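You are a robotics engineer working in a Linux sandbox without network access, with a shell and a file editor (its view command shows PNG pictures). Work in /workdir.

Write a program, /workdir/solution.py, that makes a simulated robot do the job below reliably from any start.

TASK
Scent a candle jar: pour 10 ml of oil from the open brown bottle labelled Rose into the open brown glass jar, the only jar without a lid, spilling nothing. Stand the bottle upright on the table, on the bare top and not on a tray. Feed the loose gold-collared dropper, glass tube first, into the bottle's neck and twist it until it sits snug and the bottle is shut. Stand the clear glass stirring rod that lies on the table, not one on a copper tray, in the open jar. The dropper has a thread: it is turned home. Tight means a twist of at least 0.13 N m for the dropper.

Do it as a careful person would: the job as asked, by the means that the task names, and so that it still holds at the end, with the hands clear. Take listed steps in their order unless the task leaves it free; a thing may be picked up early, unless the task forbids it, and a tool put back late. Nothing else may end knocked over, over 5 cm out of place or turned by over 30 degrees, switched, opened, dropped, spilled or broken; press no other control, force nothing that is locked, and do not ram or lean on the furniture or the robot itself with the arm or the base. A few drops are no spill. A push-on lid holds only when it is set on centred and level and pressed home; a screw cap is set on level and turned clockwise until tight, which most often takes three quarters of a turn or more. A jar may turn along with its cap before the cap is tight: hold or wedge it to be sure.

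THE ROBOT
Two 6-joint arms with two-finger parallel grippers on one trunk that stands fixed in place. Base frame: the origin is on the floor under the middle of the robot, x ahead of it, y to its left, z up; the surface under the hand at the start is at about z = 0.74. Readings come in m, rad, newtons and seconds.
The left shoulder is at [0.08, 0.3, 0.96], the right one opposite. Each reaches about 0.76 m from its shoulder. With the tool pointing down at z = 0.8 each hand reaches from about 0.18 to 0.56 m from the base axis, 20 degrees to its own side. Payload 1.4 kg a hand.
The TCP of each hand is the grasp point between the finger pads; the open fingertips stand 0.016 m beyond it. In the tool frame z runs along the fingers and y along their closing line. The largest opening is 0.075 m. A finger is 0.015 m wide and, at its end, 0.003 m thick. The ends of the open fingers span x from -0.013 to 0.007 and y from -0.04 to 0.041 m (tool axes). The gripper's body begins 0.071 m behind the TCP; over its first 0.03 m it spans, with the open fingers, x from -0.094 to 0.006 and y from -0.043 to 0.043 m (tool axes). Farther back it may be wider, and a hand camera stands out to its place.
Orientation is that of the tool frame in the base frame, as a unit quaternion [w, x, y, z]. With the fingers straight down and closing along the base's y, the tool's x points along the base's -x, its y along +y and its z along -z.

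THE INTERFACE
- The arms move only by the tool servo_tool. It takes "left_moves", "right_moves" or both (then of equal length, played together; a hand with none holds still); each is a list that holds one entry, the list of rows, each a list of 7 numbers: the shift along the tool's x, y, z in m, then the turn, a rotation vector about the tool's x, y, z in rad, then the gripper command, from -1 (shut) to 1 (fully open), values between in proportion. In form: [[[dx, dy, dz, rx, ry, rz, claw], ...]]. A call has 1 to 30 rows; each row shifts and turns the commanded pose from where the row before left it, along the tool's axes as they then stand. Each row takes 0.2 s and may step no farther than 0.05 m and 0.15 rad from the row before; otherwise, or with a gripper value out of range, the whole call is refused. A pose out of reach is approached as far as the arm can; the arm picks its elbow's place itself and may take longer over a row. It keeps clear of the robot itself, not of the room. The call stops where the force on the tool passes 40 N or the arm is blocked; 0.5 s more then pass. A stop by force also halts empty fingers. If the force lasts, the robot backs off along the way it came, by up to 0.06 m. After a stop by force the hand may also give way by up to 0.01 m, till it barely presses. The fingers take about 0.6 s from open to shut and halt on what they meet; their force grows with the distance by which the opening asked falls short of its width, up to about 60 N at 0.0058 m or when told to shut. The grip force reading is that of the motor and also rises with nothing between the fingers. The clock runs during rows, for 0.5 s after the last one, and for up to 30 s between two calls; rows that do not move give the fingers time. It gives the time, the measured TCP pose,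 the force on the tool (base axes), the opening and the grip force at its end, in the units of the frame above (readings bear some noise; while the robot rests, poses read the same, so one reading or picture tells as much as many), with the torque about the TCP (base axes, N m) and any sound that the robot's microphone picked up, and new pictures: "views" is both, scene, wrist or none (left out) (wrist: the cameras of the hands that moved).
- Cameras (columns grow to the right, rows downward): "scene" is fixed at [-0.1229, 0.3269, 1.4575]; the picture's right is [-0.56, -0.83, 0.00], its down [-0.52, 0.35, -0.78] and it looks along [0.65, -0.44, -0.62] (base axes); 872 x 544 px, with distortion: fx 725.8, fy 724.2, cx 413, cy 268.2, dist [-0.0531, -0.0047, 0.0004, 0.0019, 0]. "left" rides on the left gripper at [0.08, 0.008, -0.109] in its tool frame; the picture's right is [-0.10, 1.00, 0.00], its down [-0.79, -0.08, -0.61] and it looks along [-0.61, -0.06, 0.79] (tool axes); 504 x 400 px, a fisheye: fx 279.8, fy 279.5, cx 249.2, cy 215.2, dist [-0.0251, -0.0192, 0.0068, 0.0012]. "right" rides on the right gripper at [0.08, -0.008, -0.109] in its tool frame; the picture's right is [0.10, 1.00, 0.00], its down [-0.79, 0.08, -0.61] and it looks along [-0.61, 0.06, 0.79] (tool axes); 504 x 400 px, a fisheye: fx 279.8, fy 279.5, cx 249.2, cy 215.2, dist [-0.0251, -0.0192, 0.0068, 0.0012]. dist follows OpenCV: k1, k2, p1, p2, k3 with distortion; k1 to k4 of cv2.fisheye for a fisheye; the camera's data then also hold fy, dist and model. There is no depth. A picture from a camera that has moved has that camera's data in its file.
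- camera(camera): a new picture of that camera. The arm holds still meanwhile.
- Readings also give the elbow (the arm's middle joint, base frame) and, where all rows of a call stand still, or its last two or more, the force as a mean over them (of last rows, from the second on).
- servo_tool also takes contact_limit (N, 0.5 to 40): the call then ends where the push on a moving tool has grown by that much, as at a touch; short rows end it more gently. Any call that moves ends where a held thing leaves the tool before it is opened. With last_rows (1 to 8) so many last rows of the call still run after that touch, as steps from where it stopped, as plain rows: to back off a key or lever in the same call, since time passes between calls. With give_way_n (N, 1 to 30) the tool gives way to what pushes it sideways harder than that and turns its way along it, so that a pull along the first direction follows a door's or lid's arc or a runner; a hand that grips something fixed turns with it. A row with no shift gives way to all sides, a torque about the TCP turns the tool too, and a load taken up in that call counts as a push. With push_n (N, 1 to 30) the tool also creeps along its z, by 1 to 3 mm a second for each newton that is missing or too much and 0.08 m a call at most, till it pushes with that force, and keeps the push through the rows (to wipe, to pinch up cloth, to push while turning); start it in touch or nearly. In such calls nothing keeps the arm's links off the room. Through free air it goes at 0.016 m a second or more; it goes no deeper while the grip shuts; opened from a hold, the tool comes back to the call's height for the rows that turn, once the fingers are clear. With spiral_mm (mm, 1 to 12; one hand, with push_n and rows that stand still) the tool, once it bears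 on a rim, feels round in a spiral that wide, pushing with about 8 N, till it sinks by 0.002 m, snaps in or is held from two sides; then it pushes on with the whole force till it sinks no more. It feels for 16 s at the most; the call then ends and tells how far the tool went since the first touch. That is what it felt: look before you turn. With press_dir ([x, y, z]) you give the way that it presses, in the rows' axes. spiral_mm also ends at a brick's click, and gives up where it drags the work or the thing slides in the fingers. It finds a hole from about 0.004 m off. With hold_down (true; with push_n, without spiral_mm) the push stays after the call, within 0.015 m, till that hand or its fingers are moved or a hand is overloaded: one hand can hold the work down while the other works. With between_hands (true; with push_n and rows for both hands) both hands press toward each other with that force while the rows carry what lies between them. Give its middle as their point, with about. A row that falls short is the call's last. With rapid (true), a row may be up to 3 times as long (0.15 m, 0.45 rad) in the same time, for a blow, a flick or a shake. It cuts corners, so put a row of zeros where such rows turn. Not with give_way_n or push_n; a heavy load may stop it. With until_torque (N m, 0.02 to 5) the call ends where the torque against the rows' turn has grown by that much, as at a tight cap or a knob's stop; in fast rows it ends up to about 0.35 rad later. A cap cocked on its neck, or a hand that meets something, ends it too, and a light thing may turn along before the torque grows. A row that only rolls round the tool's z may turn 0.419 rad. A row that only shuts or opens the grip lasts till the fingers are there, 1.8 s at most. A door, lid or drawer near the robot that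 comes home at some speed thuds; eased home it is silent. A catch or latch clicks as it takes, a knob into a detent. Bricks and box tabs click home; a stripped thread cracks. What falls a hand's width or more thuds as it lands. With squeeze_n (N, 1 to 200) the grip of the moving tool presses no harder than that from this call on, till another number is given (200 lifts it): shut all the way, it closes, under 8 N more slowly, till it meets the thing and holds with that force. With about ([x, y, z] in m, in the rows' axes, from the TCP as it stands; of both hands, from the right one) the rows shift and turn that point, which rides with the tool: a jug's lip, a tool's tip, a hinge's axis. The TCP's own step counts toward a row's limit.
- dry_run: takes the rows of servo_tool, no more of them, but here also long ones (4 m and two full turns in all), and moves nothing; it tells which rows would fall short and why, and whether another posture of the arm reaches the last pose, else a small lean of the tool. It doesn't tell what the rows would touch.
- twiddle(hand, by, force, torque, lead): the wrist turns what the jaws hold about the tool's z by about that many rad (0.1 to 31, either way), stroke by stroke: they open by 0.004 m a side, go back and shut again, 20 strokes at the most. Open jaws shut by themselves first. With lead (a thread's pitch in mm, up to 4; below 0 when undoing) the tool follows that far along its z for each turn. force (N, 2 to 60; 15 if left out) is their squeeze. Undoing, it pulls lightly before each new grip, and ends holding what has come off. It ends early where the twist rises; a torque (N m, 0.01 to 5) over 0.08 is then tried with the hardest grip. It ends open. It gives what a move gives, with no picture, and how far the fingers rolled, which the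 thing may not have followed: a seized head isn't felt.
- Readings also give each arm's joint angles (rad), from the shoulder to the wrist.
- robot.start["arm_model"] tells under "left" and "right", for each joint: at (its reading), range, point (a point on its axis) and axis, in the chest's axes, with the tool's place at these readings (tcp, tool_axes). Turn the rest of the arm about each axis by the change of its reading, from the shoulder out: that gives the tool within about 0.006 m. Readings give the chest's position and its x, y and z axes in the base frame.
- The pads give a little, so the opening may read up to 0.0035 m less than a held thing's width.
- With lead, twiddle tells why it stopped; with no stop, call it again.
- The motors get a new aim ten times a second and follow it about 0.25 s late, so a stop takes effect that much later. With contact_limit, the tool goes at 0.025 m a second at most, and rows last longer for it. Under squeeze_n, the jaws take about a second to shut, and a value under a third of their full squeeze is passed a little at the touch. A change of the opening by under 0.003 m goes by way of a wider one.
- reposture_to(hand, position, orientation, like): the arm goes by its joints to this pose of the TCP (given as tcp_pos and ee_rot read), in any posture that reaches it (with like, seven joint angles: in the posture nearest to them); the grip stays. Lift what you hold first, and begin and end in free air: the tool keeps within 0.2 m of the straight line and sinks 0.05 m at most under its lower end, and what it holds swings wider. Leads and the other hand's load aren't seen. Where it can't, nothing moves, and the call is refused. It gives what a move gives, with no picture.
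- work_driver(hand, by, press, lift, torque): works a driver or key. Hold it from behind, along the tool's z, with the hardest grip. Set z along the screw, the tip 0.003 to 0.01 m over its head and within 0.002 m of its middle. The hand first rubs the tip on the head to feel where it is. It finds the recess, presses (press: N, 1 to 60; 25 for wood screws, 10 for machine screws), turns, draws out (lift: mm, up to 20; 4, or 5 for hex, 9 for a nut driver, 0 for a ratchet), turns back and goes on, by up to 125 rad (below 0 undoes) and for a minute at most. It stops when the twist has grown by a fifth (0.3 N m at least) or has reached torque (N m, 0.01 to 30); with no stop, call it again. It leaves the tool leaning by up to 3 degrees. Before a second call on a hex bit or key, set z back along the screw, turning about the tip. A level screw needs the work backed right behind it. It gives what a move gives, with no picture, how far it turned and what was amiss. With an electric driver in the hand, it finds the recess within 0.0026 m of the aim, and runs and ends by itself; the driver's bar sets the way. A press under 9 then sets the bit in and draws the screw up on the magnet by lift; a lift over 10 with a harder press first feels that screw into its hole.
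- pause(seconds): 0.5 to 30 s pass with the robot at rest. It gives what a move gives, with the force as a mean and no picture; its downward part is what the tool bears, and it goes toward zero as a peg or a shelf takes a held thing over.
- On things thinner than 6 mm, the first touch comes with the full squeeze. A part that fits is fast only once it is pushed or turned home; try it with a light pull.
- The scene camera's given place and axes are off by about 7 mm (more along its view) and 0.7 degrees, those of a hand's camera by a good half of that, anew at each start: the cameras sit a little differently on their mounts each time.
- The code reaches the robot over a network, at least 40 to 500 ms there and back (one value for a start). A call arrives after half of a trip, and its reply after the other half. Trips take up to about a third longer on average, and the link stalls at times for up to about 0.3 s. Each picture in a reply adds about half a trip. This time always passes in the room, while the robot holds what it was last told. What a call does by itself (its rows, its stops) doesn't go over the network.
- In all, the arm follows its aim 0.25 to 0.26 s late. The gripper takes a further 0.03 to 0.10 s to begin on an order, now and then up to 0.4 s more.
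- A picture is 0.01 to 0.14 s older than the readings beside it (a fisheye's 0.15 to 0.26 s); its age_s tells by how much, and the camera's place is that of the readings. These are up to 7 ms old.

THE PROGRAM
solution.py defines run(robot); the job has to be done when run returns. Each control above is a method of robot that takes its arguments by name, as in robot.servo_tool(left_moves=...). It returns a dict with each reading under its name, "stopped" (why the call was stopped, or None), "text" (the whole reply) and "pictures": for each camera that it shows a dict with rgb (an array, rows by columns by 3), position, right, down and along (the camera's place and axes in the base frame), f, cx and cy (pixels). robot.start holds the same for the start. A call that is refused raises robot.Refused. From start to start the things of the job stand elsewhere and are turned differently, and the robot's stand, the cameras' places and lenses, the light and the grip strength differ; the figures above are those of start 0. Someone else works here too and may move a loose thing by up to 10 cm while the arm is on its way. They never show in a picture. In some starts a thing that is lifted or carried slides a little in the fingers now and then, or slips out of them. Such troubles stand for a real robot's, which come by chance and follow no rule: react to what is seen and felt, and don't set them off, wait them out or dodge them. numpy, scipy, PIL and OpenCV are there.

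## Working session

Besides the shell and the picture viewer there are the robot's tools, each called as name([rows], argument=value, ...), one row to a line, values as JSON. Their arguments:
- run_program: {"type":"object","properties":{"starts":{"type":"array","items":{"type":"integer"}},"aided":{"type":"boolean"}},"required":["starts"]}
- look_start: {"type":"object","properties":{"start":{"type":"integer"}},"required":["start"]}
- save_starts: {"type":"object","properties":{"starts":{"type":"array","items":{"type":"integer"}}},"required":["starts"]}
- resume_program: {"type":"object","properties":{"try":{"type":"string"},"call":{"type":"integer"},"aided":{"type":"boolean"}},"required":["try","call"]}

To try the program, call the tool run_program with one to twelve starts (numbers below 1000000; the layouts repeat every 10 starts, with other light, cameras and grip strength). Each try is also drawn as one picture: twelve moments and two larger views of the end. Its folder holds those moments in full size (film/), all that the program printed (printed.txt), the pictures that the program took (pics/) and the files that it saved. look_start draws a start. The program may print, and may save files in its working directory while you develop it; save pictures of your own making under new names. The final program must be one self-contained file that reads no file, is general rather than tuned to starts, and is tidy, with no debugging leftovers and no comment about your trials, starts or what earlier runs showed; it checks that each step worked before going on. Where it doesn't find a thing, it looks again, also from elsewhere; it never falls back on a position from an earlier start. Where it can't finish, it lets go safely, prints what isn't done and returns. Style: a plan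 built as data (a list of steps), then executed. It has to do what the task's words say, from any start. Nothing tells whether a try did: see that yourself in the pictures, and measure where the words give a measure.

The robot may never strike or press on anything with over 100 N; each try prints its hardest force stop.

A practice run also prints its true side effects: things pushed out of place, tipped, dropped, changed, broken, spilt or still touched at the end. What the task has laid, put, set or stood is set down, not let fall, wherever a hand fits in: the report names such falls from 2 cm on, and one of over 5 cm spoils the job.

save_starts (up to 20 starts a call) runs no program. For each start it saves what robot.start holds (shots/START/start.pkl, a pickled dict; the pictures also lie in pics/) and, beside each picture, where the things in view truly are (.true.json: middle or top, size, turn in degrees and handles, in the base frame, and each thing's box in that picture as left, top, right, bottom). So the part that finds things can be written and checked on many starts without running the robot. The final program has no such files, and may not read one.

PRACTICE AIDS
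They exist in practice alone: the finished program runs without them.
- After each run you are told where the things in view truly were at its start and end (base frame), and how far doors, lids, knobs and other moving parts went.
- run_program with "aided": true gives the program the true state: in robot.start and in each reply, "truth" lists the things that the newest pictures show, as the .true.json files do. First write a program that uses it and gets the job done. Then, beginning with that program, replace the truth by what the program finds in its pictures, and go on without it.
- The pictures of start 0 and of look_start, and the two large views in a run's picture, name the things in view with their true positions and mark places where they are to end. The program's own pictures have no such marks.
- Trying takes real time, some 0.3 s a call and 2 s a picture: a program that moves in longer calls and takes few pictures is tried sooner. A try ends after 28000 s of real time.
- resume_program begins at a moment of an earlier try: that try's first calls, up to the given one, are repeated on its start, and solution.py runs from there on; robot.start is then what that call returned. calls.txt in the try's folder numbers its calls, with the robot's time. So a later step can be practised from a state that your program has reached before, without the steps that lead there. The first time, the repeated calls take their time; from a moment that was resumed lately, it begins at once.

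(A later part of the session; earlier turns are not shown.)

```bash
cd /workdir/dev; cat base.py survey.py
```

```text
from collections import namedtuple
from contextlib import suppress
from itertools import product

import cv2
import numpy as np
from scipy.optimize import least_squares
from scipy.spatial.transform import Rotation

UP = np.array([0.0, 0.0, 1.0])
DEG = np.pi / 180
TABLE = 0.74
SIDES = ("left", "right")


def unit(v):
    v = np.asarray(v, float)
    return v / np.linalg.norm(v, axis=-1, keepdims=True)


def turn(vec):
    return cv2.Rodrigues(np.asarray(vec, float))[0]


def turn_vec(rot):
    return cv2.Rodrigues(np.ascontiguousarray(rot))[0].ravel()


def cross(a, b):
    a, b = np.asarray(a), np.asarray(b)
    return a[..., [1, 2, 0]] * b[..., [2, 0, 1]] - a[..., [2, 0, 1]] * b[..., [1, 2, 0]]


def frame(rot=None, pos=None):
    out = np.eye(4)
    if rot is not None:
        out[:3, :3] = rot
    if pos is not None:
        out[:3, 3] = pos
    return out


def inverse(pose):
    return frame(pose[:3, :3].T, -pose[:3, :3].T @ pose[:3, 3])


def apply(pose, points):
    return np.asarray(points, float) @ pose[:3, :3].T + pose[:3, 3]


def shifted(pose, by):
    return frame(pose[:3, :3], pose[:3, 3] + by)


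def heading(yaw):
    return np.array([np.cos(yaw), np.sin(yaw), 0.0])


def bearing(way):
    return np.arctan2(way[1], way[0])


def tool_rot(yaw, dip):
    """Tool axes for fingers that point along `yaw`, `dip` below the horizon, and close level."""
    z = heading(yaw) * np.cos(dip) - UP * np.sin(dip)
    y = heading(yaw + np.pi / 2)
    return np.column_stack([cross(y, z), y, z])


class View:
    """A picture with its lens and its pose."""

    def __init__(self, picture):
        self.rgb = np.asarray(picture["rgb"], np.uint8)
        self.focal = np.array([picture["f"], picture.get("fy", picture["f"])])
        self.centre = np.array([picture["cx"], picture["cy"]])
        self.fisheye = picture.get("model") == "fisheye"
        self.dist = np.asarray(picture.get("dist", np.zeros(5)), float)
        u, _, vt = np.linalg.svd(np.column_stack([picture[k] for k in ("right", "down", "along")]))
        self.pose = frame(u @ vt, picture["position"])

    def distort(self, xy):
        k1, k2, p1, p2, k3 = self.dist
        x, y = xy[..., 0], xy[..., 1]
        r2 = np.minimum(x * x + y * y, 2.0)
        gain = 1 + r2 * (k1 + r2 * (k2 + r2 * k3))
        return np.stack([x * gain + 2 * p1 * x * y + p2 * (r2 + 2 * x * x),
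                         y * gain + 2 * p2 * x * y + p1 * (r2 + 2 * y * y)], -1)

    def bend(self, angle):
        k1, k2, k3, k4 = self.dist
        a2 = angle * angle
        return angle * (1 + a2 * (k1 + a2 * (k2 + a2 * (k3 + a2 * k4))))

    def pixels(self, local):
        if self.fisheye:
            radius = np.hypot(local[..., 0], local[..., 1]) + 1e-12
            flat = local[..., :2] * (self.bend(np.arctan2(radius, local[..., 2])) / radius)[..., None]
        else:
            flat = self.distort(local[..., :2] / np.maximum(local[..., 2:], 1e-3))
        return flat * self.focal + self.centre

    def project(self, points, pose=None):
        return self.pixels(apply(inverse(self.pose if pose is None else pose), points))

    def local_rays(self, pixels):
        flat = (np.asarray(pixels, float) - self.centre) / self.focal
        if self.fisheye:
            radius = np.linalg.norm(flat, axis=-1, keepdims=True) + 1e-12
            angle = radius.copy()
            for _ in range(10):
                angle += radius - self.bend(angle)
            return np.concatenate([flat / radius * np.sin(angle), np.cos(angle)], -1)
        xy = flat.copy()
        for _ in range(8):
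            xy += flat - self.distort(xy)
        return unit(np.concatenate([xy, np.ones_like(xy[..., :1])], -1))

    def rays(self, pixels):
        return self.local_rays(pixels) @ self.pose[:3, :3].T

    def on_level(self, pixels, z):
        rays = self.rays(pixels)
        return self.pose[:3, 3] + rays * ((z - self.pose[2, 3]) / np.minimum(rays[..., 2:], -1e-3))


class Chain:
    """One arm's kinematics: as its motors report it, and as it truly stands."""

    OFFSET, SAG, MOUNT, BASE, LINKS = slice(0, 6), slice(6, 12), slice(12, 18), slice(18, 24), slice(24, 28)
    USUAL = np.r_[np.zeros(6), np.array([0, 0.045, 0, 0.4, 0.25, 0]) * DEG, np.zeros(16)]
    SPREAD = np.r_[np.array([1, 1, 1, 4, 2, 2.5, 0.01, 0.02, 0.05, 0.25, 0.2, 0.01]) * DEG,
                   [0.35 * DEG] * 3, [0.0035] * 3, np.array([0.25, 0.7, 0.01]) * DEG, [0.002, 0.002, 0.005],
                   [0.0015] * 4]
    BACKLASH = np.array([0.15, 0.05, 0.02, 0.02, 0.04, 0.05]) * DEG
    MASSES = np.array([0.1, 1.47, 0.98, 0.47, 0.4, 0.6])
    STRAIGHTEST = 0.55

    def __init__(self, model, chest):
        self.live = [i for i, axis in enumerate(model["axis"]) if np.any(axis)]
        self.axes = unit(np.array(model["axis"])[self.live]) @ chest[:3, :3].T
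        self.points = apply(chest, np.array(model["point"])[self.live])
        self.rest = np.array(model["at"])[self.live]
        self.low, self.high = np.array(model["range"])[self.live].T
        self.low[2] = self.STRAIGHTEST
        u, _, vt = np.linalg.svd(np.array(model["tool_axes"]).T)
        self.tool = chest @ frame(u @ vt, model["tcp"])
        self.errors = self.USUAL.copy()

    def reported(self, joints):
        """The tool's pose, and each joint's point and axis, by the motors' reckoning."""
        rot, pos, points, axes = np.eye(3), np.zeros(3), [], []
        for axis, point, angle in zip(self.axes, self.points, joints - self.rest):
            points.append(rot @ point + pos)
            axes.append(rot @ axis)
            rot = rot @ turn(axis * angle)
            pos = points[-1] - rot @ point
        return frame(rot, pos) @ self.tool, np.array(points), np.array(axes)

    def load(self, joints):
        tool, points, axes = self.reported(joints)
        centres = (points + np.vstack([points[1:], apply(tool, [-0.044, 0, -0.05])])) / 2
        beyond = np.cumsum(self.MASSES[::-1])[::-1, None]
        moment = np.cumsum((centres * self.MASSES[:, None])[::-1], 0)[::-1] - beyond * points
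        return np.sum(axes * cross(moment, -9.81 * UP), 1)

    def actual(self, joints, play=0.0):
        """Like `reported`, with the errors that the survey has found."""
        errors = self.errors
        tool, points, axes = self.reported(joints + errors[self.OFFSET] + errors[self.SAG] * self.load(joints) + play)
        lean = turn(errors[self.BASE][:3])
        base = frame(lean, points[0] - lean @ points[0] + errors[self.BASE][3:])
        tool = shifted(tool, errors[self.LINKS] @ unit(np.diff(points[1:], axis=0)))
        return base @ tool, apply(base, points), axes @ lean.T

    def solve(self, goal, seed, forward=None):
        """Joint angles that bring the tool to the pose, or None."""
        joints, before = np.array(seed, float), np.inf
        for count in range(40):
            pose, points, axes = (forward or self.actual)(joints)
            miss = np.r_[goal[:3, 3] - pose[:3, 3], 0.2 * turn_vec(goal[:3, :3] @ pose[:3, :3].T)]
            size = np.linalg.norm(miss)
            if size < 5e-5:
                return joints
            if count > 8 and size > 0.98 * before:
                break
            jac = np.vstack([cross(axes, pose[:3, 3] - points).T, 0.2 * axes.T])
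            step = np.linalg.solve(jac.T @ jac + 1e-5 * np.eye(6), jac.T @ miss)
            joints = np.clip(joints + step * min(1.0, 0.4 / np.abs(step).max()), self.low - 0.1, self.high + 0.1)
            before = size
        return None

    def margin(self, joints):
        return -1.0 if joints is None else float(np.minimum(joints - self.low, self.high - joints).min())
from base import *  # DEV


class Plan:
    """A picture redrawn as seen straight from above, at the height of the table."""

    PITCH = 0.0015
    CORNER = np.array([0.1, -0.7])
    SHAPE = (560, 930)
    GRID = np.dstack([*(np.indices(SHAPE) * PITCH + CORNER[:, None, None]), np.full(SHAPE, TABLE)])

    def __init__(self, view):
        self.view, self.pose = view, view.pose.copy()
        grey = cv2.cvtColor(view.rgb, cv2.COLOR_RGB2GRAY).astype(np.float32)
        dark = (cv2.blur(grey, (3, 3)) < 0.5 * np.percentile(grey, 75)).astype(np.uint8)
        dark = cv2.dilate(cv2.morphologyEx(dark, cv2.MORPH_OPEN, np.ones((9, 9))), np.ones((5, 5)))
        pixels = view.project(self.GRID).astype(np.float32)
        flat = cv2.remap(np.log(grey + 20), pixels, None, cv2.INTER_LINEAR, borderMode=cv2.BORDER_REPLICATE)
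        seen = cv2.remap(1 - dark, pixels, None, cv2.INTER_NEAREST)
        seen &= np.sum((self.GRID - self.pose[:3, 3]) ** 2, -1) < 0.0032 * view.focal[0] * (self.pose[2, 3] - TABLE)
        self.detail = cv2.GaussianBlur(flat, (0, 0), 0.9) - cv2.GaussianBlur(flat, (0, 0), 4)
        self.usable = cv2.erode(seen, np.ones((21, 21)), borderValue=0) & (cv2.blur(abs(self.detail), (15, 15)) > 0.01)

    def rays(self, cells):
        points = np.c_[cells[:, ::-1] * self.PITCH + self.CORNER, np.full(len(cells), TABLE)]
        return unit(apply(inverse(self.pose), points))

    @staticmethod
    def track(first, second, cells, half, reach):
        """Where patches of the first drawing lie in the second."""
        found, edge = [], half + reach
        for x, y in cells.astype(int):
            window = second[max(y - edge, 0):y + edge + 1, max(x - edge, 0):x + edge + 1]
            if min(window.shape) <= 2 * edge:
                continue
            score = cv2.matchTemplate(window, first[y - half:y + half + 1, x - half:x + half + 1], cv2.TM_CCOEFF_NORMED)
            _, best, _, (i, j) = cv2.minMaxLoc(score)
            if best < 0.65 or min(i, j) == 0 or max(i, j) == 2 * reach:
                continue
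            s = score[j - 1:j + 2, i - 1:i + 2].astype(float)
            mixed = (s[2, 2] + s[0, 0] - s[0, 2] - s[2, 0]) / 4
            curve = np.array([[s[1, 2] + s[1, 0] - 2 * best, mixed], [mixed, s[2, 1] + s[0, 1] - 2 * best]])
            if np.linalg.eigvalsh(curve)[1] < -0.02:
                fine = np.linalg.solve(curve, [s[1, 0] - s[1, 2], s[0, 1] - s[2, 1]]) / 2
                found.append([[x, y], fine + [x + i - reach, y + j - reach]])
        return np.array(found, float).reshape(-1, 2, 2).transpose(1, 0, 2)

    def match(self, other):
        """Pairs of rays, one of each camera, that meet the same spots of the table; or None."""
        cells = cv2.goodFeaturesToTrack(np.tanh(20 * self.detail), 150, 0.01, 8, mask=self.usable & other.usable, blockSize=9)
        if cells is None:
            return None
        warp = np.eye(3)
        for half, reach, slack in ((13, 34, 1.5), (10, 4, 0.5)):
            second = cv2.warpPerspective(other.detail, warp, self.SHAPE[::-1], flags=cv2.INTER_CUBIC | cv2.WARP_INVERSE_MAP)
            here, there = self.track(self.detail, second, cells[:, 0], half, reach)
            if len(here) < 16:
                return None
            there = cv2.perspectiveTransform(there[None].copy(), warp)[0]
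            warp, good = cv2.findHomography(here.copy(), there, cv2.RANSAC, slack)
            if warp is None or good.sum() < 16:
                return None
        good = good.ravel() > 0
        return (self.rays(here[good]), other.rays(there[good])) if good.mean() > 0.4 else None


class Survey:
    """Finds the errors of both arms and all cameras from the flat print that the pictures share."""

    PLAY = np.array([0.08, 0.05, 0.05, 0.08, 0.08, 0.08]) * DEG
    SCENE = np.r_[[0.7 * DEG] * 3, [0.008] * 3]
    PRINT = TABLE + 0.0005

    def __init__(self, chains, mounts):
        self.chains, self.given_mounts = chains, mounts
        self.views, self.plans, self.pairs, self.tips = [], [], [], {}

    def mount(self, side):
        error = self.chains[side].errors[Chain.MOUNT]
        return self.given_mounts[side] @ frame(turn(error[:3]), error[3:])

    def place(self, view):
        """Sets the view's pose, and how that changes with the arm's errors and with its own."""
        if view.side is None:
            view.pose = frame(turn(view.own[:3]) @ view.given[:3, :3], view.given[:3, 3] + view.own[3:])
            view.change = np.hstack([np.zeros((6, len(Chain.USUAL))), np.eye(6)])
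            return
        chain = self.chains[view.side]
        view.tool, points, axes = chain.actual(view.joints, view.play + view.own)
        view.pose = view.tool @ self.mount(view.side)
        rot, pos, zero = view.pose[:3, :3], view.pose[:3, 3], np.zeros((3, 3))
        joints = np.vstack([axes.T, cross(axes, pos - points).T])
        base = np.block([[np.eye(3), zero], [cross(np.eye(3), pos - points[0]).T, np.eye(3)]])
        links = np.vstack([np.zeros((3, 4)), unit(np.diff(points[1:], axis=0)).T])
        mount = np.block([[rot, zero], [zero, rot]])
        view.change = np.hstack([joints, joints * chain.load(view.joints), mount, base, links, joints])

    def view(self, picture, side=None, joints=None, play=0.0):
        view = View(picture)
        view.side, view.given, view.own, view.play = side, view.pose, np.zeros(6), play
        if side:
            chain = self.chains[side]
            exact = chain.solve(view.given @ inverse(self.given_mounts[side]), joints, chain.reported)
            view.joints = joints if exact is None else exact
        self.place(view)
        return view

    def add(self, *views):
        """Ties the views to earlier ones and fits all errors anew."""
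        found = []
        for view in views:
            plan = Plan(view)
            shared = np.array([cv2.countNonZero(plan.usable & other.usable) for other in self.plans])
            ranked = {side: [k for k in np.argsort(-shared) if self.views[k].side == side] for side in (*SIDES, None)}
            for index in [k for side, ks in ranked.items() for k in ks[:3 if side == view.side else 2]]:
                rays = plan.match(self.plans[index]) if shared[index] > 1000 else None
                if rays is not None:
                    found.append((len(self.views), index, *rays))
            self.views.append(view)
            self.plans.append(plan)
        for pair in sorted(found, key=lambda pair: -len(pair[2])):
            self.tie(pair)

    def tie(self, pair):
        """Keeps a pair of views' matches if they agree with all that is known."""
        state, before = self.state(), self.refine()
        self.pairs.append(pair)
        for scale in (100, 100, 3, 0.5, 0.3):
            after = self.refine(scale)
        if after - before > 35 + 0.5 * len(pair[2]):
            self.pairs.pop()
            self.restore(state)

    def tied(self, side):
        """How many of this hand's views are tied to others."""
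        return len({k for pair in self.pairs for k in pair[:2] if self.views[k].side == side})

    def state(self):
        return np.concatenate([self.chains[s].errors - Chain.USUAL for s in SIDES] + [v.own for v in self.views])

    def restore(self, state):
        count = 2 * len(Chain.USUAL)
        for side, errors in zip(SIDES, state[:count].reshape(2, -1)):
            self.chains[side].errors = Chain.USUAL + errors
        for view, own in zip(self.views, state[count:].reshape(-1, 6)):
            view.own = own
            self.place(view)

    def footprints(self, view, rays):
        """Where rays meet the table, how that changes with the camera's pose, and a pixel's size there."""
        rays = rays @ view.pose[:3, :3].T
        reach = rays * ((self.PRINT - view.pose[2, 3]) / rays[:, 2:])
        slide = np.eye(3)[:2] - (rays[:, :2] / rays[:, 2:])[..., None] * UP
        swing = cross(np.eye(3), reach[:, None]).transpose(0, 2, 1)
        size = np.linalg.norm(reach, axis=1) / np.sqrt(abs(rays[:, 2])) / view.focal[0]
        return (view.pose[:3, 3] + reach)[:, :2], np.concatenate([slide @ swing, slide], -1), size

    def refine(self, newest_scale=0.3):
        """One robust Gauss-Newton step; gives the misfit before it."""
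        count = len(Chain.USUAL)
        arm_slots = {"left": np.arange(count), "right": count + np.arange(count), None: np.arange(count)}
        spread = np.concatenate([Chain.SPREAD] * 2 + [self.PLAY if v.side else self.SCENE for v in self.views])
        state = self.state()
        normal, slope, misfit = np.diag(spread ** -2.0), state / spread ** 2, np.sum((state / spread) ** 2)
        change = np.zeros((6 * len(self.views), len(state)))
        for i, view in enumerate(self.views):
            change[6 * i:6 * i + 6, np.r_[arm_slots[view.side], 2 * count + 6 * i + np.arange(6)]] = view.change
        pose_normal, pose_slope = np.zeros((len(change), len(change))), np.zeros(len(change))
        for (i, j, first, second), scale in zip(self.pairs, [0.3] * (len(self.pairs) - 1) + [newest_scale]):
            ends = [self.footprints(self.views[k], rays) for k, rays in ((i, first), (j, second))]
            miss, size = ends[0][0] - ends[1][0], np.hypot(ends[0][2], ends[1][2])
            jac = np.concatenate([ends[0][1], -ends[1][1]], -1)
            for column, k, end in zip((5, 11), (i, j), ends):
                jac[..., column] -= miss * ((end[2] / size) ** 2 / (self.views[k].pose[2, 3] - TABLE))[:, None]
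            pixels = np.linalg.norm(miss, axis=1) / size
            weight = 1 / (0.3 * size * np.sqrt(1 + (pixels / scale) ** 2))
            misfit += np.sum(np.log1p((pixels / 0.3) ** 2))
            jac, slots = (jac * weight[:, None, None]).reshape(-1, 12), np.r_[6 * i:6 * i + 6, 6 * j:6 * j + 6]
            pose_normal[np.ix_(slots, slots)] += jac.T @ jac
            pose_slope[slots] += jac.T @ (miss * weight[:, None]).ravel()
        normal += change.T @ pose_normal @ change
        slope += change.T @ pose_slope
        for side, (view, points, pixels) in self.tips.items():
            mount, slots = self.mount(side), arm_slots[side][Chain.MOUNT]
            at = view.project(points, mount).ravel()
            jac = np.array([view.project(points, mount @ frame(turn(d[:3]), d[3:])).ravel() - at for d in np.eye(6) * 1e-4]).T / 1e-4
            normal[np.ix_(slots, slots)] += jac.T @ jac / 0.5 ** 2
            slope[slots] += jac.T @ (at - pixels.ravel()) / 0.5 ** 2
            misfit += np.sum((at - pixels.ravel()) ** 2) / 0.5 ** 2
        self.restore(state - np.linalg.solve(normal, slope))
        return misfit
```

```bash
cd /workdir/dev; cat vision.py; cat jt.py vt.py sv.py
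```

```text
from motion import *  # DEV

FOOT = TABLE + 0.0015
TRAY_RIM = TABLE + 0.016
FARTHEST = 0.65
BORE = 0.0138
JAR_FLOOR = 0.005


def sample(image, pixels):
    """The image's values at the pixels; zero outside it."""
    flat = np.asarray(pixels, np.float32).reshape(-1, 2)
    rows = np.resize(flat, (len(flat) // 1024 + 1, 1024, 2))
    values = cv2.remap(image, rows, None, cv2.INTER_LINEAR)
    return values.reshape(-1, *image.shape[2:])[:len(flat)].reshape(*np.shape(pixels)[:-1], *image.shape[2:])


def cover(view, bodies, grow=0):
    """Marks the pixels that convex bodies, each given by its corners, take up."""
    mask = np.zeros(view.rgb.shape[:2], np.uint8)
    for corners in bodies:
        pixels = np.clip(view.project(corners), -2000, 2000)
        cv2.fillConvexPoly(mask, cv2.convexHull(np.round(pixels * 16).astype(np.int32)), 1, shift=4)
    return cv2.dilate(mask, np.ones((2 * grow + 1, 2 * grow + 1))) > 0


def hand_bodies(opening):
    """Convex pieces of the gripper in the tool frame, as its own camera sees them."""
    tip = [[0.005, 0, 0.016], [0.005, 0.0045, 0.016]]
    waist = [[0.006, 0, -0.02], [0.006, 0.0145, -0.02]]
    root = [[0.006, 0.0255, -0.045], [0.006, 0.028, -0.062], [0.006, 0.02, -0.075], [0.006, 0, -0.075]]
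    back = [[-0.055, 0, -0.06], [-0.013, 0, 0.008]]
    finger = [np.array(corners) + [0, opening / 2, 0] for corners in (tip + waist + back, waist + root + back)]
    body = [[0.006, y, z] for y in (-0.045, 0, 0.045) for z in (-0.0705, -0.11)]
    return [*finger, *(corners * [1, -1, 1] for corners in finger), np.array(body)]


def ramp(value, low, high):
    return np.clip((value - low) / (high - low), 0, 1)


def develop(view, opening=None):
    """Adds to a view which of its pixels see past the hand, and its colours as shares of the table's."""
    view.free = np.ones(view.rgb.shape[:2], bool)
    if view.side:
        pixels = np.dstack(np.indices(view.free.shape)[::-1])
        view.free = np.linalg.norm(pixels - view.centre, axis=-1) < 0.99 * view.focal[0]
        view.free &= ~cover(view, [apply(view.tool, body) for body in hand_bodies(opening)], 2)
        if view.pose[0, 3] < 0.2 and view.pose[2, 3] > TRUNK[3]:
            view.free &= view.on_level(pixels, TRUNK[3])[..., 0] > TRUNK[0] + TRUNK[2] + 0.005
    colours = view.rgb[::4, ::4][view.free[::4, ::4]].astype(np.float32)
    light = colours[colours.sum(1) > np.percentile(colours.sum(1), 40)]
    view.colour = (view.rgb / np.median(light, axis=0)).astype(np.float32)
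    return view


def gold(view):
    red, green, blue = cv2.GaussianBlur(view.colour, (0, 0), 1.2).transpose(2, 0, 1) + 0.02
    return ramp(green / blue, 1.25, 1.6) * ramp(red / green, 1.6, 1.45) * ramp(red / green, 1.05, 1.15) * ramp(green, 0.25, 0.35)


class Solid:
    """A body of revolution about its z axis; the profile lists (height, radius) from its foot up."""

    def __init__(self, profile):
        self.profile = np.array(profile, float)
        self.radius, self.height = self.profile[:, 1].max(), self.profile[-1, 0]

    def rings(self, pose, count=24):
        around = np.array([heading(angle) for angle in np.linspace(0, 2 * np.pi, count, endpoint=False)])
        return apply(pose, self.profile[:, None, 1:] * around + self.profile[:, None, :1] * UP)

    def mask(self, view, pose, grow=0):
        rings = self.rings(pose)
        steps = np.concatenate([np.linspace(low, high, 4) for low, high in zip(rings, rings[1:])])
        return cover(view, np.concatenate([steps[:-1], steps[1:]], 1), grow)

    def outline(self, view, pose, spacing=0.0015):
        """Points of the silhouette in the solid's frame, their pixels, and the outward ways in the picture."""
        eye = apply(inverse(pose), view.pose[:3, 3])
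        away, facing = np.hypot(*eye[:2]), bearing(eye)
        corners = np.vstack([self.profile[0] * [1, 0], self.profile, self.profile[-1] * [1, 0]])
        faces = unit(np.diff(corners, axis=0))
        lit = ((corners[1:, 1] * faces[:, 0] + (eye[2] - corners[1:, 0]) * faces[:, 1]) / (away * faces[:, 0] + 1e-9))
        lit = np.arccos(np.clip(lit, -1, 1))
        knots = np.c_[np.repeat(self.profile, 2, 0), np.repeat(lit, 2)[1:-1]]
        runs = []
        for start, end in zip(knots, knots[1:]):
            count = int(round(np.linalg.norm((end - start) * [1, 1, start[1]]) / spacing))
            runs += [start + np.outer([(i + 0.5) / count, (i + 0.51) / count], end - start) for i in range(count)]
        if not runs:
            return np.zeros((0, 3)), np.zeros((0, 2)), np.zeros((0, 2))
        height, radius, angle = np.concatenate([runs, np.array(runs)[:, ::-1] * [1, 1, -1]]).transpose(2, 0, 1)
        points = np.dstack([radius * np.cos(facing + angle), radius * np.sin(facing + angle), height])
        pixels, ahead = view.project(apply(pose, points)).transpose(1, 0, 2)
        outward = unit(ahead - pixels)[:, ::-1] * [-1, 1]
        clear = (view.free & ~self.mask(view, pose)).astype(np.float32)
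        keep = (sample(clear, pixels + 2.5 * outward) > 0.9) & (sample(view.free.astype(np.float32), pixels - 2 * outward) > 0.9)
        if view.pose[2, 3] < TABLE + 0.09 and pose[2, 2] > 0.9:
            keep &= apply(pose, points[:, 0])[:, 2] > TRAY_RIM
        return points[keep, 0], pixels[keep], outward[keep]

    def balls(self, pose):
        heights = np.linspace(self.profile[0, 0] + 0.004, self.height - 0.004, 10)
        return np.c_[apply(pose, heights[:, None] * UP), np.interp(heights, *self.profile.T)]


JAR = Solid([(0, 0.033), (0.004, 0.036), (0.069, 0.036), (0.073, 0.0335), (0.0855, 0.0335)])
BOTTLE = Solid([(0, 0.015), (0.002, 0.0165), (0.0615, 0.0165), (0.0665, 0.0138), (0.0697, 0.009), (0.0715, 0.0097),
                (0.074, 0.0094), (0.0747, 0.0082), (0.0895, 0.0082)])
COLLAR = Solid([(-0.0093, 0.0103), (0.0085, 0.0103), (0.0093, 0.0095)])
TUBE = Solid([(-0.0735, 0.0012), (-0.06, 0.0033), (-0.014, 0.0033)])
DROPPER = Solid([*TUBE.profile, (-0.0094, 0.0033), *COLLAR.profile, (0.012, 0.0056), (0.028, 0.0056), (0.0315, 0.003)])
ROD = Solid([(-0.062, 0.002), (-0.059, 0.004), (0.059, 0.004), (0.062, 0.002)])


def darkness(view):
    red, green, blue = cv2.GaussianBlur(view.colour, (0, 0), 1.2).transpose(2, 0, 1) + 0.02
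    return ramp(red + green, 0.85, 0.45) * (0.4 + 0.6 * ramp(2 * red / (green + blue), 1.05, 1.25))


def grid(middle, reach, pitch):
    xs, ys = (np.arange(centre - span, centre + span, pitch) for centre, span in zip(middle[:2], np.broadcast_to(reach, 2)))
    return np.stack(np.meshgrid(xs, ys, middle[2], indexing="ij"), -1).reshape(-1, 3)


def find_standing(solid, views, middle, reach, taken):
    """The likeliest poses of a standing dark solid, each with a score from 0 to 1."""
    spots, heights = grid(middle, reach, 0.005), np.linspace(0.1, 0.92, 8) * solid.height
    radii = np.interp(heights, *solid.profile.T)
    inner = np.vstack([np.c_[heights, share * radii] for share in (-0.65, 0, 0.65)])
    outer = np.vstack([np.c_[heights, sign * (radii + 0.005)] for sign in (-1, 1)])
    sums, counts = np.zeros((2, len(spots))), np.zeros((2, len(spots)))
    for view in views:
        free = np.logical_and.reduce([view.free] + [~other.mask(view, pose, 2) for other, pose in taken])
        layers = np.dstack([darkness(view) * free, free]).astype(np.float32)
        sight = spots - view.pose[:3, 3]
        across, weight = unit(cross(UP, sight)), np.minimum(1, 0.3 / np.linalg.norm(sight, axis=1))
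        for k, marks in enumerate((inner, outer)):
            points = spots[:, None] + marks[:, :1] * UP + marks[:, 1:] * across[:, None]
            if k:
                past = spots + (solid.height + 0.004) * UP + (solid.profile[-1, 1] + 0.004) * cross(across, UP)
                points = np.concatenate([points, np.repeat(past[:, None], 4, 1)], 1)
            dark, seen = sample(layers, view.project(points)).mean(1).T
            sums[k] += weight * dark
            counts[k] += weight * seen
    score = (sums[0] / (counts[0] + 1e-3) - sums[1] / (counts[1] + 1e-3)) * ramp(counts.min(0), 0, 0.5 * len(views) ** 0.5)
    for _ in range(6):
        best = spots[score.argmax()]
        yield frame(None, best), float(score.max())
        score[np.linalg.norm(spots - best, axis=1) < 0.009] = 0


def dark_edge(view):
    return view.colour.mean(-1)


def fit(parts, views, pose, spread, reaches=(8, 5, 3, 3)):
    """Moves a body onto the edges of its parts, each a solid and a picture that is lower inside it than outside.

    Gives the pose and the share of the outline that lies on edges."""
    spread, change, agreed = np.asarray(spread), np.zeros(6), 0.0
    layers = [(solid, view, cv2.GaussianBlur(layer(view), (0, 0), 0.7)) for solid, layer in parts for view in views]

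    def placed(change):
        return frame(turn(change[:3] * spread[:3]) @ pose[:3, :3], pose[:3, 3] + change[3:] * spread[3:])

    def misses(change):
        return np.concatenate([np.sum((view.project(apply(placed(change), points)) - edges) * outward, 1)
                               for view, points, edges, outward in marks])

    for reach in reaches:
        marks, total, offsets = [], 0, np.arange(-reach - 1, reach + 1.01, 0.25)
        for solid, view, layer in layers:
            points, pixels, outward = solid.outline(view, placed(change))
            if len(points):
                values = sample(layer, pixels[:, None] + offsets[:, None] * outward[:, None])
                rise = values[:, 8:] - values[:, :-8]
                best = (rise * np.exp(-0.5 * (offsets[4:-4] / reach) ** 2)).argmax(1)
                good = (rise.max(1) > 0.03) & (best > 0) & (best < rise.shape[1] - 1)
                marks.append((view, points[good], (pixels + offsets[4 + best, None] * outward)[good], outward[good]))
                total += len(points)
        if total < 15:
            return pose, 0.0
        for _ in range(3):
            weight = 0.7 / np.sqrt(1 + (misses(change) / (0.25 * reach)) ** 2)
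            change = least_squares(lambda change: np.r_[misses(change) * weight, change], change, max_nfev=3).x
        agreed = np.sum(abs(misses(change)) < 1.2) / total
    return placed(change), float(agreed)


STANDING = [0.1 * DEG, 0.1 * DEG, 0, 0.01, 0.01, 0.001]
NEARBY = [0, 0, 0, 0.002, 0.002, 0.002]
HELD = [3 * DEG] * 3 + [0.004] * 3
LYING = [4 * DEG, 4 * DEG, 10 * DEG, 0.01, 0.01, 0.001]


def along(point, axis):
    """A pose at the point whose z runs along the axis."""
    x = unit(cross(UP if abs(unit(axis)[2]) < 0.9 else [0, 1, 0], axis))
    return frame(np.column_stack([x, cross(unit(axis), x), unit(axis)]), point)


def blueness(view):
    red, green, blue = view.colour.transpose(2, 0, 1)
    return blue - (red + green) / 2


def tube_edge(view):
    """The yellowish tube shows less blue than a light ground, and lighter than a dark one."""
    light = view.colour.mean(-1)
    ground = cv2.morphologyEx(light, cv2.MORPH_OPEN, np.ones((1, 21)))
    return view.colour[..., 2] + 2 * blueness(view) - 3 * (light - ground) * ramp(ground, 0.35, 0.25)


def pooled(views, layer, points):
    """A layer's mean over the views that see each point, and how many do."""
    seen = sum(sample(np.dstack([layer(view) * view.free, view.free]).astype(np.float32), view.project(points)) for view in views)
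    return seen[..., 0] / (seen[..., 1] + 1e-3), seen[..., 1]


def find_dropper(solid, views, middle, reach, taken):
    """The lying dropper's likeliest pose, by its gold collar and the yellowish tube, with a score from 0 to 1."""
    spots = grid(middle, reach, 0.004)
    patch = 0.005 * np.array([heading(angle) for angle in np.arange(0, 360, 45) * DEG])
    golden = pooled(views, gold, spots[:, None] + patch)[0].mean(1) - pooled(views, gold, spots[:, None] + 4.5 * patch)[0].mean(1)
    ways = np.array([heading(angle) for angle in np.arange(0, 360, 2) * DEG])
    steps, best = np.arange(0.016, 0.062, 0.003)[:, None], (np.eye(4), 0.0)
    for _ in range(5):
        near = np.linalg.norm(spots - spots[golden.argmax()], axis=1) < 0.025
        strength = golden.max()
        if strength < 0.15:
            break
        centre = spots[near & (golden > 0.7 * strength)].mean(0)
        golden[near] = 0
        lines = np.array([centre + steps * ways[:, None] + side * cross(UP, ways)[:, None] for side in (0, -0.007, 0.007)])
        values, seen = pooled(views, lambda view: cv2.GaussianBlur(tube_edge(view), (0, 0), 1), lines)
        seen = seen.min(0) > 0.5
        tube = (ramp(values[1:].min(0) - values[0], 0, 0.2) * seen).sum(1) / np.maximum(seen.sum(1), 10)
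        if min(1, 2 * strength) * tube.max() > best[1]:
            best = along(centre, -ways[tube.argmax()]), float(min(1, 2 * strength) * tube.max())
    yield best


def find_rod(solid, views, middle, reach, taken):
    """The lying rod's likeliest pose, by two faint edges with calm table beside them, with a score from 0 to 1."""
    size = int(2000 * reach)
    points = np.dstack([*((np.indices((size, size))[::-1] - size / 2) / 1000), np.zeros((size, size))]) + middle
    maps, weights = np.zeros((size, size, 3), np.float32), np.zeros((size, size, 1), np.float32)
    for view in views:
        light = cv2.GaussianBlur(view.colour.mean(-1), (0, 0), 0.6)
        free = np.logical_and.reduce([view.free] + [~other.mask(view, pose, 3) for other, pose in taken])
        flat = sample(np.dstack([np.log(light + 0.05), free]).astype(np.float32), view.project(points))
        distance = np.linalg.norm(points - view.pose[:3, 3], axis=-1)
        weight = (cv2.erode(flat[..., 1], np.ones((7, 7))) * ramp(distance, 0.42, 0.22) * (points[..., 0] < FARTHEST))[..., None]
        light = cv2.GaussianBlur(flat[..., 0], (0, 0), 1)
        slope = np.dstack(np.gradient(light)[::-1])
        ground = cv2.morphologyEx(cv2.morphologyEx(light, cv2.MORPH_OPEN, np.ones((6, 6))), cv2.MORPH_CLOSE, np.ones((17, 17)))
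        harsh = np.maximum(ramp(ground - light, 0.17, 0.3), ramp(light, -0.5, -0.8))
        maps += weight * np.dstack([slope / np.maximum(np.linalg.norm(slope, axis=-1, keepdims=True), 0.012), harsh])
        weights += weight
    maps, best = maps / np.maximum(weights, 0.3), (np.eye(4), 0.0)
    harsh = cv2.dilate(maps[..., 2], np.ones((7, 7)))
    harsh -= 0.15 * ramp(weights[..., 0], 0.3, 0)
    busy = cv2.blur(ramp(np.linalg.norm(maps[..., :2], axis=-1), 0.5, 1), (7, 7))
    for degrees in np.arange(0, 180, 1.5):
        warp, way = cv2.getRotationMatrix2D((size / 2, size / 2), degrees, 1), heading(degrees * DEG)
        layers = np.dstack([maps[..., :2] @ cross(UP, way)[:2].astype(np.float32), harsh, busy])
        rise, dark, stir = cv2.split(cv2.blur(cv2.warpAffine(layers, warp, (size, size)), (119, 1)))
        score = np.minimum(np.roll(rise, -4, 0), -np.roll(rise, 4, 0)) - dark - 0.4 * (np.roll(stir, 13, 0) + np.roll(stir, -13, 0))
        _, top, _, cell = cv2.minMaxLoc(score)
        if top > best[1]:
            offset = (cv2.invertAffineTransform(warp) @ [*cell, 1] - size / 2) / 1000
            best = along(np.r_[offset, 0] + middle, way), top
    yield best


def rod_edge(view):
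    return 2 * cv2.morphologyEx(cv2.GaussianBlur(view.colour.mean(-1), (0, 0), 0.6), cv2.MORPH_OPEN, np.ones((5, 5)))


Kind = namedtuple("Kind", "solid parts search rest spread least sure width")
KINDS = {
    "jar": Kind(JAR, [(JAR, dark_edge)], find_standing, FOOT, STANDING, 0.4, 0.5, 0.072),
    "bottle": Kind(BOTTLE, [(BOTTLE, dark_edge)], find_standing, FOOT, STANDING, 0.3, 0.35, 0.031),
    "dropper": Kind(DROPPER, [(COLLAR, blueness), (TUBE, tube_edge)], find_dropper, TABLE + 0.0103, LYING, 0.3, 0.4, 0.0195),
    "rod": Kind(ROD, [(ROD, rod_edge)], find_rod, TABLE + 0.004, LYING, 0.2, 0.3, 0.0065),
}


def bare_room(views, points):
    """For a square grid of points on the table, how far each is from anything but bare table top."""
    def marked(view):
        colour = cv2.GaussianBlur(view.colour, (0, 0), 1.5)
        light = colour.mean(-1)
        rough = cv2.morphologyEx(np.log(light + 0.05), cv2.MORPH_GRADIENT, np.ones((3, 3)))
        return (np.ptp(colour, axis=-1) > 0.2 * light) | (light < 0.5) | (rough > 0.12)

    share, seen = pooled(views, marked, points)
    pitch = np.linalg.norm(points[0, 1] - points[0, 0])
    return pitch * cv2.distanceTransform(((share < 0.5) & (seen > 0.5)).astype(np.uint8), cv2.DIST_L2, 5)


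def label_bearing(views, pose):
    """Which way the standing bottle's white label faces."""
    ways = np.array([heading(angle) for angle in np.arange(0, 360, 10) * DEG])
    points = pose[:3, 3] + BOTTLE.radius * ways + np.linspace(0.022, 0.04, 7)[:, None, None] * UP
    votes = np.zeros(len(ways))
    for view in views:
        white = sample(((ramp(view.colour.mean(-1), 0.25, 0.5) - 0.4) * view.free).astype(np.float32), view.project(points))
        votes += white.mean(0) * ramp(ways @ unit(view.pose[:3, 3] - pose[:3, 3]), 0.15, 0.4)
    return 10 * DEG * ((ways @ ways.T > np.cos(75 * DEG)) @ votes).argmax()


def collar_height(view, bottle):
    """How high above the bottle's foot the middle of the gold collar is; None where none shows."""
    heights, toward = np.arange(0.06, 0.125, 0.0005), bearing(view.pose[:3, 3] - bottle[:3, 3])
    around = COLLAR.radius * np.array([heading(toward + angle * DEG) for angle in range(-50, 51, 10)])
    golden = sample(gold(view), view.project(bottle[:3, 3] + around[:, None] + heights[:, None] * UP)).mean(0)
    golden = np.convolve(ramp(golden, 0.1, 0.4), np.hanning(45) ** 0.5, "same")
    return float(heights[golden.argmax()]) if golden.max() > 12 else None


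def oil_level(view, bottle, low, high):
    """The height in the upright bottle below which it is greyer than above; None where no such edge shows."""
    heights, away = np.arange(low, high, 0.0002), bearing(-apply(inverse(bottle), view.pose[:3, 3]))
    rim = BORE * np.array([heading(away + angle * DEG) for angle in range(-56, 57, 2)])
    points = rim + heights[:, None, None, None] * UP + np.linspace(-0.002, 0.002, 8)[:, None, None] * UP
    red, green, blue = np.sqrt(view.colour).transpose(2, 0, 1)
    clear = cv2.erode((cv2.blur(view.colour[..., 2], (3, 3)) < 0.3).astype(np.uint8), np.ones((5, 5)))
    layers = np.dstack([green + 0.4 * blue - 0.65 * red, clear])
    grey, clear = sample(layers, view.project(apply(bottle, points))).transpose(3, 0, 1, 2)
    steps, clear = grey[:, :4].mean(1) - grey[:, 4:].mean(1), clear.min(1)
    edges = (steps * clear).sum(1) / np.maximum(clear.sum(1), 15)
    log("level", 1000 * heights[edges.argmax()], edges.max())  # LOG
    return float(heights[edges.argmax()]) if edges.max() > 0.02 else None


def rod_in_jar(views, jar):
    """How much lighter than the dark glass beside it the likeliest rod that leans in the jar is, in all views."""
    ways = np.array([heading(angle) for angle in np.arange(0, 360, 6) * DEG])
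    feet = grid(JAR_FLOOR * UP, 0.029, 0.004)
    feet = feet[np.linalg.norm(feet[:, :2], axis=1) < 0.03][:, None, None]
    tops = (0.028 * ways + JAR.height * UP)[:, None]
    points, contrasts = jar[:3, 3] + feet + np.linspace(0.25, 0.95, 15)[:, None] * (tops - feet), []
    for view in views:
        light = cv2.GaussianBlur(np.sqrt(view.colour.mean(-1)), (0, 0), 1) * view.free
        beside = 0.0065 * unit(cross(tops - feet, points - view.pose[:3, 3]))
        middle, *sides = (sample(light, view.project(points + side * beside)) for side in (0, -1, 1))
        contrasts.append(np.clip(middle - np.maximum(*sides), -0.03, 0.05).mean(-1))
    return float(np.mean(contrasts, 0).max())
from vt import *
import job as _j, vision as _v, motion as _m
from job import *
for m in (_j,_v,_m): m.log=lambda *a:None; m.mark=lambda *a,**k:None
def ck(run,name): return load(f'/workdir/runs/{run.replace("_","_start")}/{name}.ck',space=globals())[1]
def shots(run): return load(f'/workdir/runs/{run.replace("_","_start")}/shots.pkl',space=globals())
from offline import *
from vision import *
import time
def crop(v,items,size=330,zoom=None,flip=True):
    px=np.vstack([v.project(s.rings(p)).reshape(-1,2) for s,p in items]); c=(px.min(0)+px.max(0))/2; z=zoom or size/(np.ptp(px,axis=0).max()+16)
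    s=-z if (v.side and flip) else z; M=np.array([[s,0,size/2-s*c[0]],[0,s,size/2-s*c[1]]])
    im=cv2.warpAffine((255*(v.rgb/255)**0.7).astype(np.uint8),M,(size,size),flags=cv2.INTER_CUBIC)
    for so,p in items:
        for q in so.outline(v,p)[1]@M[:,:2].T+M[:,2]: cv2.circle(im,tuple(np.round(q).astype(int).tolist()),0,(0,255,0),1 if size<400 else 2)
    return im
def unroll(v,pose,h0,h1,r,ppm=8,gamma=0.7,solid=None):
    a=pose[:3,2]; s=unit(cross(pose[:3,3]-v.pose[:3,3],a)); H=np.arange(h1,h0,-0.001/ppm); X=np.arange(-r,r,0.001/ppm)
    P=pose[:3,3]+H[:,None,None]*a+X[None,:,None]*s
    im=cv2.remap((255*(v.rgb/255)**gamma).astype(np.uint8),v.project(P).astype(np.float32),None,cv2.INTER_CUBIC)
    for h in range(int(np.ceil(h0*200))*5,int(h1*1000),5):
        y=int((h1*1000-h)*ppm); cv2.line(im,(0,y),(8,y),(255,255,0))
        if h%10==0: cv2.putText(im,str(h),(10,y+4),0,0.4,(255,255,0))
    for x in range(-40,41,5): cv2.line(im,(int((r*1000+x)*ppm),0),(int((r*1000+x)*ppm),8),(255,255,0))
    if solid is not None:
        pts,px,_=solid.outline(v,pose); n=cross(a,s); rays=v.rays(px); Q=v.pose[:3,3]+rays*(((pose[:3,3]-v.pose[:3,3])@n)/(rays@n))[:,None]-pose[:3,3]
        for q in Q: cv2.circle(im,(int((q@s+r)*1000*ppm),int((h1-q@a)*1000*ppm)),1,(0,255,0),-1)
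    return im
def axis_pose(p,a):
    a=unit(a); x=unit(cross(a,[0.1,0.2,1.0] if abs(a[2])<0.7 else [0,1.0,0])); return frame(np.column_stack([x,cross(a,x),a]),p)
"""sv.py RUN:k[:name] ...  -> crops of shots with outlines"""
from vt import *
C={}; ims=[]
size=int(os.environ.get('S',330))
for a in sys.argv[1:]:
    r,ks,*nm=a.split(':'); r=glob.glob(f'/workdir/runs/{r.replace("_","_start")}')[0]
    if r not in C: C[r]=load(r+'/shots.pkl',space=globals())
    for k in ks.split(','):
        tag,v,t,e=C[r][int(k)]; develop(v,e['width'])
        if not nm: ims.append(lab(v.rgb[::-1,::-1],k)); continue
        n=nm[0].rstrip('!'); p=e['poses'][n]
        for h in e['hold'].values():
            if h[0]==n: p=h[2]@h[1]
        if nm[0][-1]=='!': v.free[:]=False
        ims.append(lab(crop(v,[(KINDS[n].solid,p)],size),k))
sheet(ims,int(os.environ.get('C',min(len(ims),5))))
```

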